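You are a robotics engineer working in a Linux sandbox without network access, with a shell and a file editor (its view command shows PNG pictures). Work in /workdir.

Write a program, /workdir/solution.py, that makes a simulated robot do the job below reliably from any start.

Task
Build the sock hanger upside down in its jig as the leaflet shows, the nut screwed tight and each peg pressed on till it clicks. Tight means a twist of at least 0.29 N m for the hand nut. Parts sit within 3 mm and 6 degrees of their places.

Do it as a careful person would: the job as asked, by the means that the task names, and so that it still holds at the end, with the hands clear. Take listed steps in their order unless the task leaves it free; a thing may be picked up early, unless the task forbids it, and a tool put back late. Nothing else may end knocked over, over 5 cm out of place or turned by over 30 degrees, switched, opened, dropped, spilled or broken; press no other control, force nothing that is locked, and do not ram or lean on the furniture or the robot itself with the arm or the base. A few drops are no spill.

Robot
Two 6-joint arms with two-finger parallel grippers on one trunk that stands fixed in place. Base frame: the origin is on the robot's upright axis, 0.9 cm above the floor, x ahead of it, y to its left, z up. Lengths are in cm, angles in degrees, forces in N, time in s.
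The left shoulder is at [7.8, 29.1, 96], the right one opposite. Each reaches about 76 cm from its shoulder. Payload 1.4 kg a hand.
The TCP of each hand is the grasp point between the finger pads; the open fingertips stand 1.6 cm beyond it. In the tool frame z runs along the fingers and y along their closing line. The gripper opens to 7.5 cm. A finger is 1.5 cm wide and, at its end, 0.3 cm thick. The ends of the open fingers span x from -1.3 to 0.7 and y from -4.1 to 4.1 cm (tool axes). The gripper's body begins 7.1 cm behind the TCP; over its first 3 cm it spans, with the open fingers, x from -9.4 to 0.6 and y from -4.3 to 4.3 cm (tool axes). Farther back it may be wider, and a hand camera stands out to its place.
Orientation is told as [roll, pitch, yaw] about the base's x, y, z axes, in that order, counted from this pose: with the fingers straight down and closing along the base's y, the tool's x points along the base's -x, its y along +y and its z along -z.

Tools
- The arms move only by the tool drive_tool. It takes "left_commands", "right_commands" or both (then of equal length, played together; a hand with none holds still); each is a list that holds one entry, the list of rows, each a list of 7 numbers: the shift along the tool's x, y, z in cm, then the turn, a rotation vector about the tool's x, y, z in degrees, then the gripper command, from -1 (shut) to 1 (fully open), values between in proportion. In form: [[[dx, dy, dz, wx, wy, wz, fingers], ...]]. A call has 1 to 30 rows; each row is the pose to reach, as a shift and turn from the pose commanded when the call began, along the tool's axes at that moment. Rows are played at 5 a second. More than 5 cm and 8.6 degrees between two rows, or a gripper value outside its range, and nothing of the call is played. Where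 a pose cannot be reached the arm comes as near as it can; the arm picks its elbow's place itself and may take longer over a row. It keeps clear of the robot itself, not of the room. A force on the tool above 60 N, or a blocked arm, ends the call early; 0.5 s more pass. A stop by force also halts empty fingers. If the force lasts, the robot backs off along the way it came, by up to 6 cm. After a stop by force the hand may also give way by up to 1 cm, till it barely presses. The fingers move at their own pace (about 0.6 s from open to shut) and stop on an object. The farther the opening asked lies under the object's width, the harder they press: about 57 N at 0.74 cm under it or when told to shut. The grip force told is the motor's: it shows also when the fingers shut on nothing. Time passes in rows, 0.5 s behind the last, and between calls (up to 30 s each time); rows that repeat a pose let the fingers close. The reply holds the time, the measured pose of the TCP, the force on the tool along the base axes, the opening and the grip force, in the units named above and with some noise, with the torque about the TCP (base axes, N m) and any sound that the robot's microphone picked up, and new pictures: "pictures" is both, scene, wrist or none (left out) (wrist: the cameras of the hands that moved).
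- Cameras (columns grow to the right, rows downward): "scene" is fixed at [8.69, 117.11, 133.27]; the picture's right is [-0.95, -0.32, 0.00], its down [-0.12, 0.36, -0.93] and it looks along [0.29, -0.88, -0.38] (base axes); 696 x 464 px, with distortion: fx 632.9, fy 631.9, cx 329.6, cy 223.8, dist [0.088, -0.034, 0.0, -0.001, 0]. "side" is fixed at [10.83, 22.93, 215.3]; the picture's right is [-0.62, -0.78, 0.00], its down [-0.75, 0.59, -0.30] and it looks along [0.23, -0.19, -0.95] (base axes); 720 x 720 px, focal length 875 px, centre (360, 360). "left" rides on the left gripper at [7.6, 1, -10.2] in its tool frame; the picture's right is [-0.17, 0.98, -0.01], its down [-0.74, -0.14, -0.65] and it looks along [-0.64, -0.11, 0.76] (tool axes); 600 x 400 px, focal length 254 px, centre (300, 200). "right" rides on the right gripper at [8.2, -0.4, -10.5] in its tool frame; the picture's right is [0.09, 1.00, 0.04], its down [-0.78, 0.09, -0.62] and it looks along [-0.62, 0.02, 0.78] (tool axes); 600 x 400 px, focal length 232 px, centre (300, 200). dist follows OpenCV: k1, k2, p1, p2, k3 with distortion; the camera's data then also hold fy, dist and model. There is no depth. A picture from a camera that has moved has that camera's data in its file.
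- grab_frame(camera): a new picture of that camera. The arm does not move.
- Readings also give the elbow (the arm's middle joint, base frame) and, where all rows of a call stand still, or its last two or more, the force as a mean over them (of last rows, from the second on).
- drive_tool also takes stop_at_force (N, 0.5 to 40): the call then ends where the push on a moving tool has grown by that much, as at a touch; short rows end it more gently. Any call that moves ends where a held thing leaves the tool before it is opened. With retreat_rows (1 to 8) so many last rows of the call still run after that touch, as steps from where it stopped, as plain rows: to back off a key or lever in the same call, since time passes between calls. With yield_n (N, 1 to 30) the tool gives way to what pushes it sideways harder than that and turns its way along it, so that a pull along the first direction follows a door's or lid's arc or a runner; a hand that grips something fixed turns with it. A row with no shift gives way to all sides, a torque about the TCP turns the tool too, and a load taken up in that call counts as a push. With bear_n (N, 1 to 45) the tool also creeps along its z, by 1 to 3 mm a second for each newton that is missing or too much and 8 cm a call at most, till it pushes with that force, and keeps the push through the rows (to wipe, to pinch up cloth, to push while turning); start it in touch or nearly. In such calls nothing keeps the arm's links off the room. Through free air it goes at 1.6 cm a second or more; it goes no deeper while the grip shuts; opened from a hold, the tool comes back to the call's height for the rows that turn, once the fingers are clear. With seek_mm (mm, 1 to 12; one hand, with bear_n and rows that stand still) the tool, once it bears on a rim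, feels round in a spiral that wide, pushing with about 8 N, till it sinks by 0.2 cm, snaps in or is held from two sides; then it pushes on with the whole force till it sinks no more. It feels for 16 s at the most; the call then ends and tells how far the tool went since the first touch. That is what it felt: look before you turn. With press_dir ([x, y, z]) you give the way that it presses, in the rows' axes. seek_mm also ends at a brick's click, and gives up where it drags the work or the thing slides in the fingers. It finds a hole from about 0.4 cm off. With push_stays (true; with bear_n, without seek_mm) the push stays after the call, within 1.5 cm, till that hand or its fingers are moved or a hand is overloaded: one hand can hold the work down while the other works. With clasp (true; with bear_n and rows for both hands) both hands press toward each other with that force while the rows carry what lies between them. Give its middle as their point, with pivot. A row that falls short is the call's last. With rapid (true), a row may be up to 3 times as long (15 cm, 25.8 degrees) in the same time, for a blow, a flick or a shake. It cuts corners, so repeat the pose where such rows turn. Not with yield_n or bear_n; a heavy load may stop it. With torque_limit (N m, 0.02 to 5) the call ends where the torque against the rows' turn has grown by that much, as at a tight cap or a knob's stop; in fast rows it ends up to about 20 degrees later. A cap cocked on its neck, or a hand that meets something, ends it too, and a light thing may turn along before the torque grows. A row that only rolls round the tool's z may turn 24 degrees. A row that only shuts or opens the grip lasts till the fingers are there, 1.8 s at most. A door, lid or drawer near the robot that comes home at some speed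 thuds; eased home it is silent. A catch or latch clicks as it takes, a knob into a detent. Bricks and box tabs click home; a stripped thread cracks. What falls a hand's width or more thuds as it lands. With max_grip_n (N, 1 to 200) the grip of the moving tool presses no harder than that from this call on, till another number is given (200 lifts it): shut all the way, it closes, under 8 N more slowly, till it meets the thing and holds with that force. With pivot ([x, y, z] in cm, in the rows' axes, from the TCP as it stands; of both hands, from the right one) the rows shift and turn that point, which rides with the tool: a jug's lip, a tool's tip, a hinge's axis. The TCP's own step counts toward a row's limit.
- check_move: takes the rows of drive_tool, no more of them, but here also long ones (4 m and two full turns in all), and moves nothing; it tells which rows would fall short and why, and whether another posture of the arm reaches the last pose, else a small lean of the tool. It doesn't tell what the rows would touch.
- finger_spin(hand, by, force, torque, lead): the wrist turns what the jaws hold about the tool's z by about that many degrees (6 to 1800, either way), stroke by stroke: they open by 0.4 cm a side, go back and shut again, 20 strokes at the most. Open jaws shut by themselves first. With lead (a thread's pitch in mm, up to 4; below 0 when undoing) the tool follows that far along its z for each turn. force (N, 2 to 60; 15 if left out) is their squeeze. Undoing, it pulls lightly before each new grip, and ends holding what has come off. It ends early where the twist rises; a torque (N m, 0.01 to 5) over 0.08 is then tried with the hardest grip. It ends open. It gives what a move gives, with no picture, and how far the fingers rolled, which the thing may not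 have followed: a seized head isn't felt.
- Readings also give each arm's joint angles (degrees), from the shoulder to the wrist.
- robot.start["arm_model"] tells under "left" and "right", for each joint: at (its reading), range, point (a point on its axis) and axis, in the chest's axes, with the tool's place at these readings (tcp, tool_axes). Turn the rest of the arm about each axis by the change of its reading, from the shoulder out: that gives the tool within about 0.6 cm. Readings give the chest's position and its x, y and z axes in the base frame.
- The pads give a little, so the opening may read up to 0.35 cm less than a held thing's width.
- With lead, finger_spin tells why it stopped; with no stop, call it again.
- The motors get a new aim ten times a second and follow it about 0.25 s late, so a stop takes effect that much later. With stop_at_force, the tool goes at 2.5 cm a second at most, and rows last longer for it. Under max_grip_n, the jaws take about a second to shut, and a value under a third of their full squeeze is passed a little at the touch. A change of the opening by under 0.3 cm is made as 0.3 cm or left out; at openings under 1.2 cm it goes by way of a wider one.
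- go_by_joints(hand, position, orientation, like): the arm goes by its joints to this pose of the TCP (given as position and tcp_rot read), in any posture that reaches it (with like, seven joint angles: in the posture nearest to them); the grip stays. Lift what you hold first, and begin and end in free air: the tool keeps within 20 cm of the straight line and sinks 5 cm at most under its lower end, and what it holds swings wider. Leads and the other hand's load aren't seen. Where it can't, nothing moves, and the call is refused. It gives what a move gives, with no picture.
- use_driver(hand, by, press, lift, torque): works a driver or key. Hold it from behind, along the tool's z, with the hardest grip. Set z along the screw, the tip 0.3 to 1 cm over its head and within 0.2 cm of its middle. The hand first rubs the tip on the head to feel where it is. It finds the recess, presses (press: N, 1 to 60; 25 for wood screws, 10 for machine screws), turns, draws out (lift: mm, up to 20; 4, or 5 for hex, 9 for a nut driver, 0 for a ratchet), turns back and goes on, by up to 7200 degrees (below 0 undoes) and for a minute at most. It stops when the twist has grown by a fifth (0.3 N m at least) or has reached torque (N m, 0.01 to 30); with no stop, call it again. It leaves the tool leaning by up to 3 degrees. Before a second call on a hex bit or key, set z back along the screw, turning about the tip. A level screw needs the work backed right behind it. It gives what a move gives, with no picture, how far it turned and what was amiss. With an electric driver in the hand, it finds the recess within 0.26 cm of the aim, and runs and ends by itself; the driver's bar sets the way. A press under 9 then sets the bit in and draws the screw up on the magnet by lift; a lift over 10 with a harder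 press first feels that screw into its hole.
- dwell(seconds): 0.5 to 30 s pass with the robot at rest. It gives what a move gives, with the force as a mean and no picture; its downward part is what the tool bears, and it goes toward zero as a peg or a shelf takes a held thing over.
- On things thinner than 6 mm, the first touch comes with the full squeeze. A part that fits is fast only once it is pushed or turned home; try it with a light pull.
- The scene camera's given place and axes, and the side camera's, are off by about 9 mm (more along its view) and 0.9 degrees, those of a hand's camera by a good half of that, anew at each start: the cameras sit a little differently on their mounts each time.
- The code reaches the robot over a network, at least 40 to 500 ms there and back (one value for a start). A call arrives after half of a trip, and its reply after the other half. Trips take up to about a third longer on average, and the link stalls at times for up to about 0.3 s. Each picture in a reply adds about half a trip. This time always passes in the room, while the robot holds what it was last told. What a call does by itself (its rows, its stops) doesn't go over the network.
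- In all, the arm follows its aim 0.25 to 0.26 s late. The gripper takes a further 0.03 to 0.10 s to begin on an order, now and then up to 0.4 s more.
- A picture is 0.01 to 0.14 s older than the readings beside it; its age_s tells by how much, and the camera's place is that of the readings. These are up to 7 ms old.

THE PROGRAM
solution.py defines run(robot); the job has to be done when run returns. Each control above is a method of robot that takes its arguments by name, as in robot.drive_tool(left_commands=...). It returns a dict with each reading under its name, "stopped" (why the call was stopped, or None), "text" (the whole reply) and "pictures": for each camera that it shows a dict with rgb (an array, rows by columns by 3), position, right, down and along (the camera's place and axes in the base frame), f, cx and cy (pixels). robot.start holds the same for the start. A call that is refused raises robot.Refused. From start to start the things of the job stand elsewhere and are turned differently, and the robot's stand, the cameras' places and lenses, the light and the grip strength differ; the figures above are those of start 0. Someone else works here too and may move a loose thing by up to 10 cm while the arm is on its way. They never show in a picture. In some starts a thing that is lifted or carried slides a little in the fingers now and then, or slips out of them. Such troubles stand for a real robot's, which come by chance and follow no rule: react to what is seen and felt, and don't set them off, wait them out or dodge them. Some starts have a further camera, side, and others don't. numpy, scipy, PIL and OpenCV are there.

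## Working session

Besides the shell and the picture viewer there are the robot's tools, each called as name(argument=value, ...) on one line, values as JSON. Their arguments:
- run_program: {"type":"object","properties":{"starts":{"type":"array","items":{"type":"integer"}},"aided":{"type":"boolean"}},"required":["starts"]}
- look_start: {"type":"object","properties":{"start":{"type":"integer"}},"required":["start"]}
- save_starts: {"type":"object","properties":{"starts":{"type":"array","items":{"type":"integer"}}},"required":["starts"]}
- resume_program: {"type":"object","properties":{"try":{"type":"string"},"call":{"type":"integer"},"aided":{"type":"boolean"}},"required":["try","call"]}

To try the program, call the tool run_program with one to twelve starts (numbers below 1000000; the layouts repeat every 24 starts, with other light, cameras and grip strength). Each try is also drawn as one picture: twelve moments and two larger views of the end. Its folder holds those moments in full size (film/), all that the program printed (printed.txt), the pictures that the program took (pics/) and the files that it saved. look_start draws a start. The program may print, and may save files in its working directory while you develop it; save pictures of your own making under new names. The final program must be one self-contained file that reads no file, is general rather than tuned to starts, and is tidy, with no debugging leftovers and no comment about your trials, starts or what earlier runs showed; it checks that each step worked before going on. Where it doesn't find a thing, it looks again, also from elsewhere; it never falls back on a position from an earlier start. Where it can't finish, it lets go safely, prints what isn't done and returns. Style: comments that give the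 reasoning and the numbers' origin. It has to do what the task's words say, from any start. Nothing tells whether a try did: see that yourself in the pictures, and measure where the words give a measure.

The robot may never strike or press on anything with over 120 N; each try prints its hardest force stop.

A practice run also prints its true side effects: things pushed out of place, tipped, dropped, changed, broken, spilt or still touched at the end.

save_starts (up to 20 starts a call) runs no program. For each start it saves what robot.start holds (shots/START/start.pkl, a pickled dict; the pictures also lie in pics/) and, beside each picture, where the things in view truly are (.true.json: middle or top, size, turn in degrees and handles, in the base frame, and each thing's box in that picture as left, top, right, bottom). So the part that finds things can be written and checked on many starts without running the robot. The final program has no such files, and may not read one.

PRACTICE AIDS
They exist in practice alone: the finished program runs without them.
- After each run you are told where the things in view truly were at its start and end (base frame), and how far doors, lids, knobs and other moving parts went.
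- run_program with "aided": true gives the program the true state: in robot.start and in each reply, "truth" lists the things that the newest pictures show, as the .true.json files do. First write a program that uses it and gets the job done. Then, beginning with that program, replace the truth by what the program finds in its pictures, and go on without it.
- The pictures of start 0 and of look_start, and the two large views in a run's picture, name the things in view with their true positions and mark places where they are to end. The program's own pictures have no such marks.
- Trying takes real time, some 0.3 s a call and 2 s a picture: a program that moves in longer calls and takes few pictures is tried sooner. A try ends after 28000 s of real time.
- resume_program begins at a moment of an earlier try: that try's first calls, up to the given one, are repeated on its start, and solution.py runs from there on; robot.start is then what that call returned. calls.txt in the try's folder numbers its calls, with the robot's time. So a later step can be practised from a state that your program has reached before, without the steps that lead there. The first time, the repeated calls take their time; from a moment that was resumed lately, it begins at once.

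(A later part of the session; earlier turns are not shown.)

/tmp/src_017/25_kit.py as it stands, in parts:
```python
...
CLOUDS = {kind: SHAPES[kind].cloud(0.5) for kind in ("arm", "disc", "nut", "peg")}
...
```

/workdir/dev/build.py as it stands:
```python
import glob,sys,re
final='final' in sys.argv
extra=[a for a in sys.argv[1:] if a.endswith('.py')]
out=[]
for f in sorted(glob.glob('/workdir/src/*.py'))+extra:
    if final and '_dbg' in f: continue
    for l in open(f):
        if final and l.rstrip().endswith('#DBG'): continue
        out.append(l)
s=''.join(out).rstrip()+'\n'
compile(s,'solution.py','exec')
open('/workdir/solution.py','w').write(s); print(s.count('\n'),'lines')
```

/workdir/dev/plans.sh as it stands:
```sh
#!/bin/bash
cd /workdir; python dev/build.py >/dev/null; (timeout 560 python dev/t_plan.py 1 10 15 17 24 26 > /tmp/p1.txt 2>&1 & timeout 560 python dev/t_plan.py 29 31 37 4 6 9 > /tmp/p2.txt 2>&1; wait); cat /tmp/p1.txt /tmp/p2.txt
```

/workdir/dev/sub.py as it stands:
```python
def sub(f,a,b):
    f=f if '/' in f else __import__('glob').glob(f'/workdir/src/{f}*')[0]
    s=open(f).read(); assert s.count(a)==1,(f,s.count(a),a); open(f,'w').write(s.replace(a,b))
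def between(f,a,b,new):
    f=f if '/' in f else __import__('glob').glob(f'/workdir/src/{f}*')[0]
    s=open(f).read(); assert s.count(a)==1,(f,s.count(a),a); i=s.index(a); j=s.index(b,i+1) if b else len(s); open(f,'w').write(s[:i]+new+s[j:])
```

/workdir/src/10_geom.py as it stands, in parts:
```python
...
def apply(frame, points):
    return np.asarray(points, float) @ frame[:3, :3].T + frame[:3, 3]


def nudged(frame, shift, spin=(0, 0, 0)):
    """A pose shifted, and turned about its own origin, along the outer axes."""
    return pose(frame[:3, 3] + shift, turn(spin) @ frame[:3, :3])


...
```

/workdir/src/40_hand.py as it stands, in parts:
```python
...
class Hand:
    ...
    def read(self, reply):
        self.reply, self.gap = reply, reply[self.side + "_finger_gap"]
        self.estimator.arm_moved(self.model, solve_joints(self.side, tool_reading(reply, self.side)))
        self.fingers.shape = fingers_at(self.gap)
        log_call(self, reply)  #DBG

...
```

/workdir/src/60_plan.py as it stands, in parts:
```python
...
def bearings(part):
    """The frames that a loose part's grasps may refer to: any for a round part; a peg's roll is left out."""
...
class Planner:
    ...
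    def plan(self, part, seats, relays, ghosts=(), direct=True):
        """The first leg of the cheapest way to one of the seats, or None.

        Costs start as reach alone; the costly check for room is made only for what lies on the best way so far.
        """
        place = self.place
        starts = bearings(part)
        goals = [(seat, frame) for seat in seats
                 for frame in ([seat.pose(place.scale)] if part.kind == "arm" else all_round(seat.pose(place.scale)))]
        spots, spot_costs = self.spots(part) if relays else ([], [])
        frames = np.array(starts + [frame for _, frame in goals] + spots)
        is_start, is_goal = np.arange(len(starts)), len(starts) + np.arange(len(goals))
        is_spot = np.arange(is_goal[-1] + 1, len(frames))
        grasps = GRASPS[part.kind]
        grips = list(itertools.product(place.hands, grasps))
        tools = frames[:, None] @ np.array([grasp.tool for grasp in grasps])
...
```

```bash
cd /workdir && cat src/35_estimator.py; cat src/90_dbg.py
```

```text
# ---------------------------------------------------------------------------
# The estimator: one Kalman filter over the errors of both arms and their
# cameras, the kit's size, and the pose of every thing. Each picture improves
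# all of them, so the arms calibrate themselves while they work.
# ---------------------------------------------------------------------------

class ArmModel:
    """Where an arm's tool and camera truly are, given its motors' readings."""

    MOUNT, CAMERA, JOINTS, STRAY = slice(0, 6), slice(6, 12), slice(12, 34), slice(28, 34)
    # Standard deviations, after the robot's description and a calibration of its arms.
    DEVIATIONS = np.array([0.4, 0.4, 0.4, 0.6, 0.6, 0.3,  # the mount's shift and tilt
                           0.5, 0.5, 0.5, 0.45, 0.45, 0.45,  # the camera's shift and turn on its bracket
                           0.7, 0.7, 0.7, 2.8, 2.8, 2.8,  # the joints' zeros
                           0.3, 0.3, 0.4, 0.3,  # the sag of shoulder, elbow and two wrist joints
                           0.07, 0.04, 0.04, 0.07, 0.07, 0.07,  # the gears' play, apart from its usual size
                           0.11, 0.07, 0.07, 0.14, 0.15, 0.13])  # what strays anew with each move
    USUAL_PLAY = np.array([0.15, 0.03, 0.03, 0.06, 0.12, 0.08])

    def __init__(self, side, camera_on_tool, slot):
        self.side, self.bracket, self.slot = side, camera_on_tool, slot
        self.errors = np.concatenate([np.zeros(22), self.USUAL_PLAY, np.zeros(6)])
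        self.joints = np.zeros(6)
        self.lag = np.zeros(6)  # at which end of its play each gear stands, -1 to 1
        self.refresh()

    @staticmethod
    def terms(joints, lag, stray=np.ones(6)):
        """How the joints' errors add to their angles. Links sag by how far they stand out from the upright."""
        _, shoulder, elbow, pitch, swivel, _ = joints * RAD
        hand = shoulder + elbow + pitch
        sag = np.diag([0, math.sin(shoulder), math.cos(shoulder + elbow), math.tanh(2.5 * math.cos(hand)),
                       math.tanh(3 * math.sin(hand) * math.sin(swivel)), 0])
        return np.hstack([np.eye(6), sag[:, 1:5], -np.diag(lag), np.diag(stray)])

    def refresh(self):
        shift, spin = self.errors[self.MOUNT].reshape(2, 3)
        self.mount = nudged(pose(MOUNT[self.side]), shift, spin) @ pose(-MOUNT[self.side])
        self.links = self.joints + self.terms(self.joints, self.lag) @ self.errors[self.JOINTS]
        self.pose = self.mount @ chain(self.side, self.links)[0]
        self.camera_on_tool = nudged(self.bracket, *self.errors[self.CAMERA].reshape(2, 3))
        self.camera = self.pose @ self.camera_on_tool

    def links_for(self, tools):
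        """The true joint angles that put the tool at a pose."""
        return solve_joints(self.side, inverse(self.mount) @ tools)

    def joints_for(self, links):
        """The motor angles that take the joints from where they are to these true angles."""
        step = links - self.links
        lag = np.where(np.abs(step) > 0.05, np.sign(step), self.lag)
        return links - self.terms(links, lag, np.exp(-np.abs(step) / 3)) @ self.errors[self.JOINTS]


def doubt(shift, spin, axes=np.eye(3)):
    """The covariance of a pose, from standard deviations along and about some axes."""
    root = np.kron(np.eye(2), axes) * np.concatenate([shift * np.ones(3), spin * np.ones(3)])
    return root @ root.T


def carried(point, pivot):
    """Shift and turn at point that follow from a shift and a turn at pivot."""
    out = np.eye(6)
    out[:3, 3:] = -skew(point - pivot) * RAD
    return out


class Estimator:
    def __init__(self):
        self.scale = 1.0
        self.covariance = np.array([[0.04**2]])  # sizes differ "by some percent"
        self.arms, self.things, self.spare_slots = [], [], []

    def grow(self, deviations):
        first = len(self.covariance)
        self.covariance = np.pad(self.covariance, (0, len(deviations)))
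        slot = np.arange(first, first + len(deviations))
        self.covariance[slot, slot] = np.square(deviations)
        return slot

    def add_arm(self, side, camera_on_tool):
        self.arms.append(ArmModel(side, camera_on_tool, self.grow(ArmModel.DEVIATIONS)))
        return self.arms[-1]

    def arm_moved(self, arm, joints):
        """New readings: the stray errors are forgotten by how far the joints went or turned back."""
        step = joints - arm.joints
        lag = np.clip(arm.lag + step / 0.17, -1, 1)
        kept = np.exp(-np.abs(step) / 3 - np.abs(lag - arm.lag) / 4 - np.abs(step).max() / 20)
        slot = arm.slot[arm.STRAY]
        self.covariance[slot, :] *= kept[:, None]
        self.covariance[:, slot] *= kept
        self.covariance[slot, slot] += (1 - kept**2) * arm.DEVIATIONS[arm.STRAY]**2
        arm.errors[arm.STRAY] *= kept
        # No model is exact, so a little of all else is forgotten too.
        self.covariance[arm.slot, arm.slot] += (1 - kept.min()) * (0.01 * arm.DEVIATIONS)**2
        self.covariance[0, 0] += (1 - kept.min()) * 0.0003**2
        arm.joints, arm.lag = joints, lag
        arm.refresh()

    def put(self, thing, covariance, on=None):
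        """Enter a thing anew, with this doubt of its pose on top of the doubt of what it rests on."""
        if thing not in self.things:
            thing.slot = self.spare_slots.pop() if self.spare_slots else self.grow(np.zeros(6))
            self.things.append(thing)
        self.covariance[thing.slot, :] = self.covariance[:, thing.slot] = 0
        if on is not None:
            link = np.zeros((6, len(self.covariance)))
            link[:, on.slot] = carried(thing.position, on.position)
            link[:3, 0] = (thing.position - on.position) / self.scale * (1 if thing.mounted else Z)
            shared = link @ self.covariance
            self.covariance[thing.slot, :], self.covariance[:, thing.slot] = shared, shared.T
            self.covariance[np.ix_(thing.slot, thing.slot)] = shared @ link.T
        self.loosen(thing, covariance)

    def loosen(self, thing, covariance):
        self.covariance[np.ix_(thing.slot, thing.slot)] += covariance

    def loosen_together(self, things, pivot, covariance):
        slots = np.concatenate([thing.slot for thing in things])
        link = np.vstack([carried(thing.position, pivot) for thing in things])
        self.covariance[np.ix_(slots, slots)] += link @ covariance @ link.T

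    def forget(self, thing):
        self.things.remove(thing)
        self.spare_slots.append(thing.slot)
        thing.slot = None

    def link(self, arm, thing):
        """How the errors of the state show as a thing's shift, turn and size before an arm's camera."""
        out = np.zeros((7, len(self.covariance)))
        at, tool = thing.position, np.kron(np.eye(2), arm.pose[:3, :3])
        out[6, 0] = thing.scales
        out[:6, arm.slot[arm.CAMERA]] = -carried(at, arm.camera[:3, 3]) @ tool
        if thing.slot is not None:
            out[:6, thing.slot] = np.eye(6) if thing.holder is None else np.kron(np.eye(2), thing.holder.pose[:3, :3])
        for model, sign in ((arm, -1), (thing.holder, 1)):
            if model is not None:
                by_joint = jacobian(model.side, model.joints, at) @ model.terms(model.joints, model.lag)
                out[:6, model.slot[model.MOUNT]] += sign * carried(at, MOUNT[model.side])
                out[:6, model.slot[model.JOINTS]] += sign * by_joint
        return out

    def fit(self, arm, picture, thing, others, slack=np.zeros((6, 6)), guess=()):
        """Fit a thing without believing the result yet; slack widens the search, guess shifts its start."""
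        picture.pose = arm.camera
        link = self.link(arm, thing)
        prior = link @ self.covariance @ link.T + np.pad(slack, (0, 1))
        eye, sizes = picture.pose[:3, 3], {True: self.scale, False: 1.0}
        middle = apply(thing.pose, thing.shape.middle * sizes[thing.scales]) - eye
        near = []
        for other in others:
            offset = apply(other.pose, other.shape.middle * sizes[other.scales]) - eye
            foot = middle * np.clip(offset @ middle / (middle @ middle), 0, 1)
            if other is not thing and norm(offset - foot) < 1.1 * (other.shape.radius + thing.shape.radius) + 1:
                near.append(other)
        return Fit(picture, thing, self.scale, prior, near, thing.tints.get(arm.side), guess)

    def believe(self, arm, fit, scatter):
        """The Kalman update with a fit's evidence, in information form; scatter weakens the evidence."""
        thing, link = fit.thing, self.link(arm, fit.thing)
        shared = self.covariance @ link.T
        gain = shared @ np.linalg.inv(scatter * np.eye(7) + fit.information @ link @ shared)
        change = gain @ fit.pull
        self.covariance -= gain @ fit.information @ shared.T
        self.covariance = (self.covariance + self.covariance.T) / 2
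        self.scale += change[0]
        for model in self.arms:
            model.errors += change[model.slot]
            model.refresh()
        for other in self.things:
            other.frame = nudged(other.frame, change[other.slot[:3]], change[other.slot[3:]])
        fit.picture.pose = arm.camera
        if thing.material in COLOURS and len(fit.inside) > 10:
            hue, saturation, _ = hsv(fit.picture.sample(fit.inside[None]))
            usual = COLOURS[thing.material][0]
            seen = np.array([usual + np.median(angle_gap(hue, usual)), np.median(saturation)])
            thing.tints[arm.side] = 0.7 * thing.tints.get(arm.side, seen) + 0.3 * seen


def draw_fit(im, fit, k, org=(0, 0)):
    if not hasattr(fit, 'dbg'): return
    pixels, normals, misses, left, found, trust, hits = fit.dbg
    if len(pixels) != len(fit.border): return
    for p, n, m, l, h, b in zip(pixels, normals, misses, left, hits, fit.border):
        q = (p + n * (m - l) + .5 - org) * k - .5
        cv2.circle(im, (int(q[0] * 8), int(q[1] * 8)), 6 if k < 2.5 else 9, ((0, 255, 0) if b else (255, 255, 0)) if h else ((0, 0, 255) if b else (255, 0, 255)), -1, cv2.LINE_AA, 3)


def crop_fit(fit, size=400, more=()):
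    pic = fit.picture
    px = fit.dbg[0] if hasattr(fit, 'dbg') else pic.project(fit.thing.position[None])[0]
    c = (px.min(0) + px.max(0)) / 2; r = max((px.max(0) - px.min(0)).max() / 2 + 8, 25)
    k = size / (2 * r); org = c - r + .5
    M = np.array([[k, 0, (.5 - org[0]) * k - .5], [0, k, (.5 - org[1]) * k - .5]])
    im = cv2.warpAffine(np.clip(pic.rgb[..., ::-1], 0, 255).astype(np.uint8), M, (size, size), flags=cv2.INTER_CUBIC)
    for f in (fit, *more): draw_fit(im, f, k, org)
    return im




import os, pickle, time, sys
np.set_printoptions(precision=2, suppress=True, linewidth=250, legacy="1.25")
DBG = dict(calls=-2, pic=None, n=0, im=None, on=True, truth=None, clock=0., setbacks=0, most=7)


def dbg(*a):
    if DBG['on']: print(*a, file=open('dbg.txt', 'a'))


def log_call(hand, r):
    DBG['calls'] += 1; DBG['truth'] = r.get('truth'); DBG['clock'] = r['clock']
    ex = [l for l in r['text'].split('\n') if l.strip() and not l.startswith(('left_', 'right_', 'chest', 'clock', 'left joints allow', 'right joints allow', 'pictures', 'picture'))]
    f = sys._getframe(2); names = []
    while f and len(names) < 4: names.append(f.f_code.co_name); f = f.f_back
    if hasattr(hand, 'aim'):
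        dbg('   .', 't%.1f' % r['clock'], hand.side[0], '<'.join(n for n in names if n not in ('play', 'follow')), hand.model.pose[:3, 3], 'lag', (hand.aim - hand.model.joints).round(1), 'F', r[hand.side + '_force'], 'gap', hand.gap, r['stopped'] or '', ex or '')


def flush_pic():
    if DBG['im'] is not None:
        os.makedirs('v', exist_ok=True); cv2.imwrite('v/%03d.jpg' % DBG['n'], DBG['im'], [cv2.IMWRITE_JPEG_QUALITY, 88])


def log_fit(hand, picture, fit):
    if not DBG['on']: return
    if DBG['pic'] is not picture:
        flush_pic(); DBG['pic'] = picture; DBG['n'] += 1
        DBG['im'] = cv2.resize(np.clip(picture.rgb[..., ::-1], 0, 255).astype(np.uint8), None, fx=2, fy=2, interpolation=cv2.INTER_CUBIC)
    if fit is not None and fit.outline > 15:
        draw_fit(DBG['im'], fit, 2)
        dbg('      v%d' % DBG['n'], fit.thing.kind, fit.thing.material, 'sup %.2f out %.0f shown %.2f sur %.1f' % (fit.support, fit.outline, fit.shown, fit.surprise), fit.change)


NAMES = dict(arm='hanger arm', disc='clamp disc', nut='hand nut', peg='swivel peg', hub='hanger hub', board='pin board')
MIDS = dict(arm=1.02, disc=0.41, nut=1.27, peg=2.68, hub=-1.63, board=0.8)


def truth_of(thing, scale, frame=None):
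    if not DBG['truth'] or thing.kind not in NAMES: return ''
    frame = thing.pose if frame is None else frame
    c = apply(frame, Z * MIDS[thing.kind] * scale)
    L = [t for t in DBG['truth'] if t['name'] == NAMES[thing.kind]]
    if not L: return ''
    t = min(L, key=lambda t: norm(t['centre'] - c))
    return 'TRUE-est %s tilt %s/%.0f yaw %s/%.0f foot %s' % (t['centre'] - c, t['tilt'], angle_between(frame[:3, 2], Z), t['yaw'], heading(frame[:3, 0]), t['foot_top_z'])


def log_lead(hand, went, step):
    if DBG['on']: print(hand.side, *np.concatenate([hand.model.joints, hand.aim - hand.model.joints, went, step]).round(2), file=open('lead.txt', 'a'))


def checkpoint(W, name, *more):
    rb = W.hands[0].robot
    if not DBG['on']: return
    for h in W.hands: h.robot = None
    tr, W.troubles = W.troubles, None
    import types
    m = sys.modules.setdefault(Thing.__module__, types.ModuleType(Thing.__module__))
    for k, v in globals().items():
        if isinstance(v, type) and v.__module__ == Thing.__module__: setattr(m, k, v)
    pickle.dump((W, *more), open(name + '.pkl', 'wb')); dbg("SAVED", name, "clock", DBG["clock"])
    for h in W.hands: h.robot = rb
    W.troubles = tr


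def restore(robot, path):
    import types
    m = sys.modules.setdefault(Thing.__module__, types.ModuleType(Thing.__module__))
    for k, v in globals().items():
        if isinstance(v, type) and v.__module__ == Thing.__module__: setattr(m, k, v)
    W, *more = pickle.load(open(path, 'rb'))
    for h in W.hands: h.robot = robot; h.__dict__.setdefault('friction', h.LEAD.copy())
    W.troubles = (Setback, robot.Refused) if robot else (Setback,); W.planner.mistrust = collections.Counter()
    for m, seats in W.seats.items():
        for s in seats: s.__dict__.setdefault('fast', bool(s.part) and m in ('teal', 'orange')); s.__dict__.setdefault('tried', False)
    return (W, *more)
```

```bash
cd /workdir && cat src/30_vision.py | head -300
```

```text
# ---------------------------------------------------------------------------
# Pictures and colours
# ---------------------------------------------------------------------------

# Hue (degrees), its spread between lightings, and saturation of each material after white balance.
COLOURS = {"teal": (174, 24, 0.58), "blue": (219, 17, 0.6), "yellow": (52, 10, 0.72),
           "red": (2, 15, 0.72), "orange": (25, 12, 0.68), "wood": (31, 16, 0.46)}


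def hsv(rgb):
    """Hue in degrees, saturation (damped in the dark, where it is mostly grain) and value."""
    hue, saturation, value = cv2.split(cv2.cvtColor(rgb, cv2.COLOR_RGB2HSV))
    return hue, saturation * value / (value + 6), value


def angle_gap(a, b):
    return (a - b + 180) % 360 - 180


def likeness(rgb, material, tint=None):
    """How much each pixel looks like a material, 0 to 1; tint is its hue and saturation, once seen."""
    hue, saturation, value = hsv(rgb)
    if material == "dark":
        return np.interp(value, (15, 45, 150), (1, 0.68, 0)) * ramp(saturation, 0.6, 0.25)
    if material == "print":  # many thin dark lines on a pale ground
        ground = cv2.morphologyEx(value, cv2.MORPH_CLOSE, np.ones((5, 5), np.uint8))
        return ramp(cv2.blur(np.float32((value < 0.85 * ground) & (ground > 80)), (25, 25)), 0.01, 0.07)
    if material == "white":
        return ramp(value, 70, 220) * ramp(saturation, 0.35, 0.12)
    mean, spread, full = COLOURS[material]
    if tint is not None:
        mean, spread, full = tint[0], 0.7 * spread, tint[1]
    return ramp(np.abs(angle_gap(hue, mean)), 1.9 * spread, 0.8 * spread) * ramp(saturation, 0.35 * full, 0.85 * full)


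class Picture:
    """A hand camera's picture, white-balanced. Its camera looks along its z; x is right and y down."""

    def __init__(self, data, gains, model):
        rgb = np.ascontiguousarray(data["rgb"])
        self.focal = np.array([data["f"], data.get("fy", data["f"])], float)
        self.centre = np.array([data["cx"], data["cy"]]) - 0.5  # pixel middles lie at whole numbers here
        if np.any(data.get("dist", 0)):
            matrix = np.array([[self.focal[0], 0, self.centre[0]], [0, self.focal[1], self.centre[1]], [0, 0, 1]])
            rgb = cv2.undistort(rgb, matrix, np.asarray(data["dist"], float))
        self.rgb = rgb.astype(np.float32) * np.float32(gains)
        self.size = np.array(rgb.shape[1::-1])
        self.pose, self.joints, self.hidden = model.camera, model.joints, None

    def project(self, points):
        """Pixels and depths of points in the room."""
        local = apply(inverse(self.pose), points)
        return local[..., :2] / np.maximum(local[..., 2:], 0.5) * self.focal + self.centre, local[..., 2]

    def contains(self, points, border=3):
        pixels, depth = self.project(points)
        return (depth > 2) & (pixels > border).all(-1) & (pixels < self.size - 1 - border).all(-1)

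    def on_level(self, pixels, height):
        """Where the rays through pixels meet a level plane."""
        flat = (np.asarray(pixels, float) - self.centre) / self.focal
        rays = np.concatenate([flat, np.ones_like(flat[..., :1])], -1) @ self.pose[:3, :3].T
        return self.pose[:3, 3] + rays * (height - self.pose[2, 3]) / np.minimum(rays[..., 2:], -0.02)

    def sample(self, pixels):
        """Colours at a two-dimensional array of pixels."""
        return cv2.remap(self.rgb, pixels.astype(np.float32), None, cv2.INTER_LINEAR, borderMode=cv2.BORDER_REPLICATE)

    def mask(self, things, scale, grow=0):
        """The pixels that things cover."""
        out = np.zeros(self.rgb.shape[:2], np.uint8)
        for thing in things:
            frame, size = thing.pose, scale if thing.scales else 1.0
            for corners in thing.shape.corners:
                pixels, depth = self.project(apply(frame, corners * size))
                if depth.max() > 2:
                    hull = cv2.convexHull(np.round(np.clip(pixels, -9000, 9000) * 8).astype(np.int32))
                    cv2.fillConvexPoly(out, hull, 1, shift=3)
        return (cv2.dilate(out, np.ones((2 * grow + 1,) * 2, np.uint8)) if grow else out) > 0


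def white_balance(rgb):
    """Channel gains that make the commonest pale colour, the table's grey, neutral."""
    pixels = cv2.blur(rgb, (5, 5))[::4, ::4].reshape(-1, 3).astype(float)
    pixels = pixels[(pixels.min(1) > 30) & (pixels.max(1) < 245)]
    cast = np.log(pixels) - np.log(pixels).mean(1, keepdims=True)
    centre = np.zeros(3)
    for radius in (0.3, 0.2, 0.12, 0.08, 0.06, 0.06):
        near = norm(cast - centre) < radius
        if near.any():
            centre = np.median(cast[near], 0)
    return np.exp(-centre)


# ---------------------------------------------------------------------------
# Things, and fitting their edges in a picture
# ---------------------------------------------------------------------------

class Thing:
    """A shape with a pose: in the room, or in the tool's frame while a hand holds it."""

    def __init__(self, kind, shape, material, frame, holder=None, scales=True):
        self.kind, self.shape, self.material = kind, shape, material
        self.frame, self.holder, self.scales = frame, holder, scales
        self.slot = None  # its rows in the estimator
        self.tints = {}  # its colour as each camera sees it
        self.mounted = False
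        self.trust = self.bias = 0.0  # the evidence that it is there, and that it lies this way round

    @property
    def pose(self):
        return self.frame if self.holder is None else self.holder.pose @ self.frame

    @property
    def position(self):
        return self.pose[:3, 3]


class Fit:
    """A thing's model pulled onto the edges in a picture.

    The unknowns are seven: shift, turn and change of size, with the covariance prior. The result is
    their best value (change), the picture's own evidence on them (information, pull), and the share
    of the expected outline that was really found (support). Merit also counts the inner edges, and how closely.
    """

    STEP = 0.5  # pixels between the samples across an edge

    def __init__(self, picture, thing, scale, prior, others, tint, guess):
        self.picture, self.thing, self.tint = picture, thing, tint
        self.start, self.size = thing.pose, scale if thing.scales else 1.0
        self.others = [(other.shape, inverse(other.pose), scale if other.scales else 1.0) for other in others]
        self.stiffness = np.linalg.inv(prior + 1e-9 * np.eye(7))
        self.change = np.append(guess, np.zeros(7 - len(guess)))
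        self.support = self.merit = self.outline = self.surprise = self.shown = 0.0
        if not self.choose_edges(False):
            return
        slopes = self.edge_geometry()[2]
        doubt = np.sqrt(np.median(((slopes @ prior) * slopes).sum(1)))
        if doubt > 1.2:
            self.slide(min(3 * doubt + 1, 30))
        for reach in (6, 4, 3, 2, 1.5) if doubt > 1.2 else (3.5, 2, 1.5):
            if not self.choose_edges(reach <= 2):
                self.support = self.merit = 0.0
                return
            self.settle(reach)
        self.surprise = math.sqrt(self.change @ self.stiffness @ self.change)

    @property
    def pose(self):
        return nudged(self.start, self.change[:3], self.change[3:6])

    def choose_edges(self, with_folds):
        """Pick the edge samples that the camera sees; tells whether there are enough of them."""
        shape, frame, size, picture = self.thing.shape, self.pose, self.size + self.change[6], self.picture
        camera = picture.pose[:3, 3]
        eye = apply(inverse(frame), camera) / size
        sight = unit(eye - shape.points)
        facing_a, facing_b = (shape.face_a * sight).sum(1), (shape.face_b * sight).sum(1)
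        outer = (facing_a > 0) != (facing_b > 0)
        inner = (np.minimum(facing_a, facing_b) > 0.2) & (shape.is_sharp | shape.is_rim) & with_folds
        chosen = np.flatnonzero(outer | inner)
        whole = shape.lengths[outer].sum()
        chosen = chosen[picture.contains(apply(frame, shape.points[chosen] * size))]
        points, outer = shape.points[chosen], outer[chosen]
        across = np.cross(shape.tangents[chosen], sight[chosen])
        pixel = norm(eye - points) / picture.focal[0]
        spans = shape.lengths[chosen] * norm(across) / pixel
        across = unit(across)
        across *= np.where(((shape.face_a + shape.face_b)[chosen] * across).sum(1) < 0, -1, 1)[:, None]
        beside = across * 1.5 * pixel[:, None]
        seen = ~shape.hides(eye, points + 0.2 * beside * outer[:, None])
        # An outline with more of the same thing behind it is only a fold, without a change of colour.
        border = outer & ~shape.hides(eye, eye + 3 * (points + beside - eye))
        whole -= shape.lengths[chosen][outer & ~(seen & border)].sum()
        seen &= border | with_folds
        probes = apply(frame, np.vstack([points + beside, points - beside]) * size)
        probes += 0.25 * unit(camera - probes)  # what the thing rests on doesn't hide it
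        for other, into, other_size in self.others:
            covered = other.hides(apply(into, camera) / other_size, apply(into, probes) / other_size)
            seen &= ~covered.reshape(2, -1).any(0)
        self.points, self.across, self.border = points[seen], across[seen], border[seen]
        self.tangents, self.spans = shape.tangents[chosen][seen], np.minimum(spans[seen], 12)
        self.outline = self.spans[self.border].sum()
        self.shown = shape.lengths[chosen][seen & border].sum() / max(whole, 1e-6)
        return self.border.sum() >= 8 and self.outline > 15

    def edge_geometry(self):
        """The samples' pixels, outward normals, and motion along those per unit of each unknown."""
        picture, frame = self.picture, self.pose
        levers = self.points @ frame[:3, :3].T * (self.size + self.change[6])
        world = frame[:3, 3] + levers
        pixels, depth = picture.project(world)
        along = picture.project(world + 0.01 * self.tangents @ frame[:3, :3].T)[0] - pixels
        outward = picture.project(world + 0.01 * self.across @ frame[:3, :3].T)[0] - pixels
        normals = unit(along[:, ::-1] * (1, -1))
        normals *= np.where((normals * outward).sum(1) < 0, -1, 1)[:, None]
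        local = np.column_stack([normals * picture.focal, -(normals * (pixels - picture.centre)).sum(1)])
        by_shift = local / depth[:, None] @ picture.pose[:3, :3].T
        by_size = (by_shift * levers).sum(1) / self.size
        return pixels, normals, np.column_stack([by_shift, np.cross(levers, by_shift) * RAD, by_size])

    def edge_scores(self, pixels, normals, reach):
        """Along each normal: offsets, the contrast there, and how much it looks like this thing's edge."""
        pad = 4
        count = int(reach / self.STEP) + pad
        offsets = np.arange(-count, count + 1) * self.STEP
        lines = pixels[:, None] + offsets[:, None] * normals[:, None]
        aside = normals[:, None, ::-1] * (0.8, -0.8)
        colours = sum(self.picture.sample(lines + k * aside) for k in (-1, 0, 1)) / 3
        contrast = norm(colours[:, pad + 1:1 - pad] - colours[:, pad - 1:-1 - pad])
        like = likeness(colours, self.thing.material, self.tint)
        inside, outside = like[:, :-2 * pad], like[:, 2 * pad:]
        fitting = np.where(self.border[:, None], ramp(inside - outside, 0.05, 0.5), np.maximum(inside, outside))
        return offsets[pad:-pad], contrast, fitting * contrast / (contrast + 12)

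    def slide(self, reach):
        """Try every shift in the picture's plane: the way out of a poor first guess."""
        pixels, normals, slopes = self.edge_geometry()
        offsets, _, scores = self.edge_scores(pixels, normals, reach + 1)
        scores = ndimage.gaussian_filter1d(ndimage.maximum_filter1d(scores, 3, 1), 1.5, 1)
        grid = np.arange(-int(reach), int(reach) + 1)
        shifts = np.array(list(itertools.product(grid, grid)))
        shifts = shifts[norm(shifts) <= reach]
        columns = np.round((shifts @ normals.T - offsets[0]) / self.STEP).astype(int)
        totals = scores[np.arange(len(normals)), columns] @ self.spans * (1 - 0.2 * (norm(shifts) / reach)**2)
        wanted = normals @ shifts[totals.argmax()]
        self.change += np.linalg.solve(slopes.T @ slopes / len(slopes) + self.stiffness, slopes.T @ wanted / len(slopes))

    def settle(self, reach):
        """Find the best edge within reach of each sample and move the model there, ignoring strays."""
        pixels, normals, slopes = self.edge_geometry()
        offsets, contrast, scores = self.edge_scores(pixels, normals, reach + 1.5)
        rows = np.arange(len(pixels))[:, None]
        peaks = contrast >= ndimage.maximum_filter1d(contrast, 3, 1)
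        scores = scores * peaks * (np.abs(offsets) <= reach) * (1 - 0.4 * (offsets / reach)**2)
        best = np.clip(scores.argmax(1), 3, len(offsets) - 4)[:, None]
        window = best + np.arange(-3, 4)
        mass = np.maximum(contrast[rows, window] - 0.6 * contrast[rows, best], 1e-6)
        misses = (mass * offsets[window]).sum(1) / mass.sum(1)
        found = ramp(scores[rows, best][:, 0], 0.08, 0.35)
        # Neighbouring samples err alike, so an edge counts once in 5 pixels, at 0.45 pixels of scatter.
        weights = found * self.spans / 5 / 0.45**2 * np.where(self.border, 1.0, 0.5)
        weights *= min(1, 600 / self.spans.sum())
        # Three further unknowns take up what no pose explains: blur that fattens the outline, and a shift.
        design = np.column_stack([slopes, self.border, normals])
        wanted = misses + slopes @ self.change
        loose = np.diag([0.0] * 7 + [1 / 0.25**2, 1 / 0.12**2, 1 / 0.12**2])
        held = loose + np.pad(self.stiffness, (0, 3))
        left = misses
        for width in (reach, 0.6 * reach, 0.4 * reach):
            trust = weights / (1 + (left / width)**2)**2
            normal, right = design.T @ (design * trust[:, None]), design.T @ (trust * wanted)
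            solution = np.linalg.solve(normal + held, right)
            left = wanted - design @ solution
        self.change = solution[:7]
        share = normal[:7, 7:] @ np.linalg.inv((normal + loose)[7:, 7:])
        self.information, self.pull = normal[:7, :7] - share @ normal[7:, :7], right[:7] - share @ right[7:]
        hits = (found > 0.4) & (np.abs(left) < 1.0)
        # A long part fits along its sides anywhere, so the direction with the least outline has its own say.
        spans = self.spans * self.border
        weakest = spans * (normals @ np.linalg.eigh(normals.T @ (normals * spans[:, None]))[1][:, 0])**2
        self.support = min(spans @ hits / self.outline, (weakest @ hits + 1) / (weakest.sum() + 2) + 0.35)
        self.merit = (found * np.exp(-(left / 0.8)**2)) @ self.spans / self.spans.sum()
        self.inside = (pixels - 2.5 * normals)[self.border & hits]
        self.dbg = (pixels, normals, misses, left, found, trust, hits)  #DBG
        self.dbg2 = (wanted, design)  #DBG
```

```bash
cd /workdir && cat > /tmp/e.py <<'EOF'
exec(open('/workdir/dev/sub.py').read())
sub('60','''        starts = bearings(part)
''','''        sunk = place.table - apply(part.pose, CLOUDS[part.kind] * place.scale)[:, 2].min()  # only by the estimate's error
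        starts = [nudged(frame, Z * max(sunk, 0)) for frame in bearings(part)]
''')
EOF
python /tmp/e.py; ls /tmp/w*.pkl; dev/plans.sh
```

```text
/tmp/w1.pkl
/tmp/w10.pkl
/tmp/w15.pkl
/tmp/w17.pkl
/tmp/w24.pkl
/tmp/w26.pkl
/tmp/w29.pkl
/tmp/w31.pkl
/tmp/w37.pkl
/tmp/w4.pkl
/tmp/w6.pkl
/tmp/w9.pkl
1 [50. -9.] 6s | t~:L20/19 t:R44/2 t~:L12/12 t:R34/2 t~:L34/13 t:R34/3 t:L44/3 o:L44/1 d:R24/1 [r12 231] y:R44/1 y:R-12/4 y:R34/1 y~:R34/12 y:R44/1 b:R-12/1 b:R-24/2 b:R44/1 b~:R34/8 b:L-12/1 r~:R34/12 r:L0/2 NOWAY2
10 [51.  6.] 9s b~:R44/13 | t:L44/2 t:L34/2 t:L34/2 t:L0/2 o:L44/2 d:R44/1 [l34 161] y~:L48/10 y:L-12/1 y:R34/2 y:R44/3 
   FAIL yellow at [60.  8. 76.] (leaflet frame [-15. -13.   1.]) pick {'arm+disc+hub+jig+nut+peg': 2} goal {'ok': 202, 'arm': 5, 'arm+jig+peg': 7, 'arm+jig': 3, 'nut+peg': 2, 'table': 9, 'arm+disc+hub+jig+nut+peg': 5, 'arm+disc+hub+jig+nut': 1, 'nut': 3, 'peg': 4, 'jig': 1, 'arm+nut+peg': 1}
15 [ 46. -36.] 2s y~:R-12/9 | t:R12/1 t~:R34/11 t:R-12/2 t~:R44/15 t:R34/2 
   FAIL teal at [71. -4. 74.] (leaflet frame [-26.  44.   0.]) pick {} goal {'ok': 13}
17 [43. -3.] 7s y~:R0/16 b~:R-24/12 b~:L24/12 | t:L24/1 t:L0/1 t:L12/2 t:L12/2 o:L24/2 d:R34/3 [r0 238] y:R-12/1 y:R-24/2 y:R44/1 y:R-24/3 b:R-12/1 b:L44/2 b:R12/4 b~:R34/8 b:L-24/1 r:R0/5
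24 [51.  7.] 11s | t:L34/1 t:L34/2 t:L0/2 t:L24/2 o:L24/2 d:L34/1 [l12 196] y:R-24/3 y~:R44/10 y:L-24/1 y~:L12/12 y:L-12/1 
   FAIL yellow at [61. 13. 76.] (leaflet frame [-14.  13.   1.]) pick {'arm+hub+jig+peg': 5, 'arm+disc+hub+jig+peg': 7, 'arm+disc+hub+jig+nut+peg': 10, 'arm+jig+peg': 1} goal {'ok': 205, 'table': 11, 'arm': 5, 'arm+jig': 3, 'peg': 5, 'arm+jig+peg': 6, 'nut+peg': 1, 'arm+disc+hub+jig+nut+peg': 5, 'arm+nut+peg': 2, 'jig': 1}
26 [41.  3.] 13s y~:R34/15 y~:L24/11 b~:L34/15 r~:L34/14 b~:R24/23 b~:R12/13 | t:L24/4 t:L0/1 t:L12/2 t~:R44/15 t:L12/2 o:L12/2 d:L44/3 [l12 231] y:R-12/1 y:L44/2 y:R44/2 y~:L34/10 y:L-24/1 b:R-12/2 b:L44/2 b~:R48/10 b:L-24/1 b~:R24/10 b:L-32/2 r:L-12/3
29 [39. -7.] 19s b~:R24/10 | t:L34/1 t:L24/2 t~:L-12/9 t:L34/2 t~:R44/19 t:L12/2 o:R24/4 d:R34/5 [r0 238] y:R-12/1 y~:R-24/9 y:L44/1 y~:R48/11 y:L-12/1 
   FAIL yellow at [ 29. -14.  76.] (leaflet frame [-35.  -2.   2.]) pick {'shelf': 26, 'peg+shelf': 3, 'arm+peg+shelf': 1, 'arm+jig+peg': 5, 'arm+jig+peg+shelf': 19, 'arm+jig+shelf': 15, 'arm+hub+jig+peg+shelf': 5, 'jig+shelf': 2, 'arm+jig': 7, 'arm+hub+jig+peg': 4, 'arm+disc+hub+jig+peg': 10} goal {'ok': 163, 'shelf': 62, 'arm': 1, 'arm+peg': 2, 'arm+jig': 2, 'arm+jig+peg': 6, 'hub': 2, 'nut': 1, 'peg': 6, 'table': 3, 'arm+jig+shelf': 1, 'arm+disc+hub+jig+nut+peg': 4, 'arm+disc+hub+jig+nut': 4, 'arm+shelf': 5, 'arm+disc+hub+nut+peg': 1, 'arm+disc+hub+nut': 2, 'arm+nut+peg': 1, 'hub+nut': 1, 'disc+nut': 1, 'arm+disc+nut+peg': 1}
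31 [52. -1.] 2s | t:R44/2 t:L44/2 t:L24/2 t~:L0/11 t:R44/2 
   FAIL orange at [74. 11. 75.] (leaflet frame [-7. 11. -0.]) pick {} goal {'ok': 44, 'table': 2}
37 [47.  1.] 11s | t:L34/1 t:L0/1 t:L-24/3 t:R-32/3 NOWAY2 o:L34/2 d:R34/1 [l24 161] y:R-12/1 y:L0/5 y:R44/2 y~:R0/12 y:R-12/1 b:R-32/3 b:L44/1 b:R44/2 
   FAIL blue at [ 79. -22.  74.] (leaflet frame [ -9. -35.   1.]) pick {} goal {'shelf': 116, 'ok': 126, 'table': 4, 'arm+peg': 3, 'peg': 12, 'arm+hub+jig+peg': 2, 'hub+peg': 1}
4 [40.  1.] 7s y~:R12/16 | t:L0/1 t:L24/1 t:L12/2 t:L24/2 o:L34/2 d:L24/4 [l0 238] y:R-24/2 y:R44/1 y:R-24/2 y~:R48/11 y:L-24/1 b:R34/3 b:R-12/1 b:R-12/2 b:R-24/4 r:R44/7
6 [51. -2.] 11s y~:L34/14 y~:R44/12 | t~:L20/17 t:R44/3 t:L44/2 t:L24/2 t~:L24/14 t:R44/2 o:L44/3 d:R34/1 [r34 147] y:R-24/2 y:R0/7 y:L44/1 y~:R44/10 y:L-12/1 b:L-12/2 b:R44/2 b:R44/6 b~:R34/10 b:L-12/1 
   FAIL red at [67. -6. 75.] (leaflet frame [-8. -1.  1.]) pick {} goal {'ok': 145, 'peg': 51, 'arm+peg': 5, 'arm+jig+peg': 16, 'table': 4}
9 [49. 12.] 6s b~:L34/16 | t:L12/1 t:L24/1 t:L12/2 t:L12/1 o:L34/2 d:R44/4 [l12 231] y:R-24/2 y:R-12/1 y~:R34/11 y:L-24/1 y~:R44/19 y:R44/2 b:L-12/1 b:R-12/1 b:L34/2 b~:R34/16 b:R44/1 r~:R44/10 r:L-24/1
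```

```bash
cd /workdir && python -c "
import cv2,numpy as np
L=[cv2.imread(f'/tmp/plan{n}.png')[0:520,100:950] for n in (10,24,29,37,6,31)]
im=np.vstack([np.hstack(L[i:i+2]) for i in (0,2,4)]); cv2.imwrite('pics/m.png',cv2.resize(im,None,fx=0.85,fy=0.85,interpolation=cv2.INTER_AREA))"
```

```text
(no output)
```

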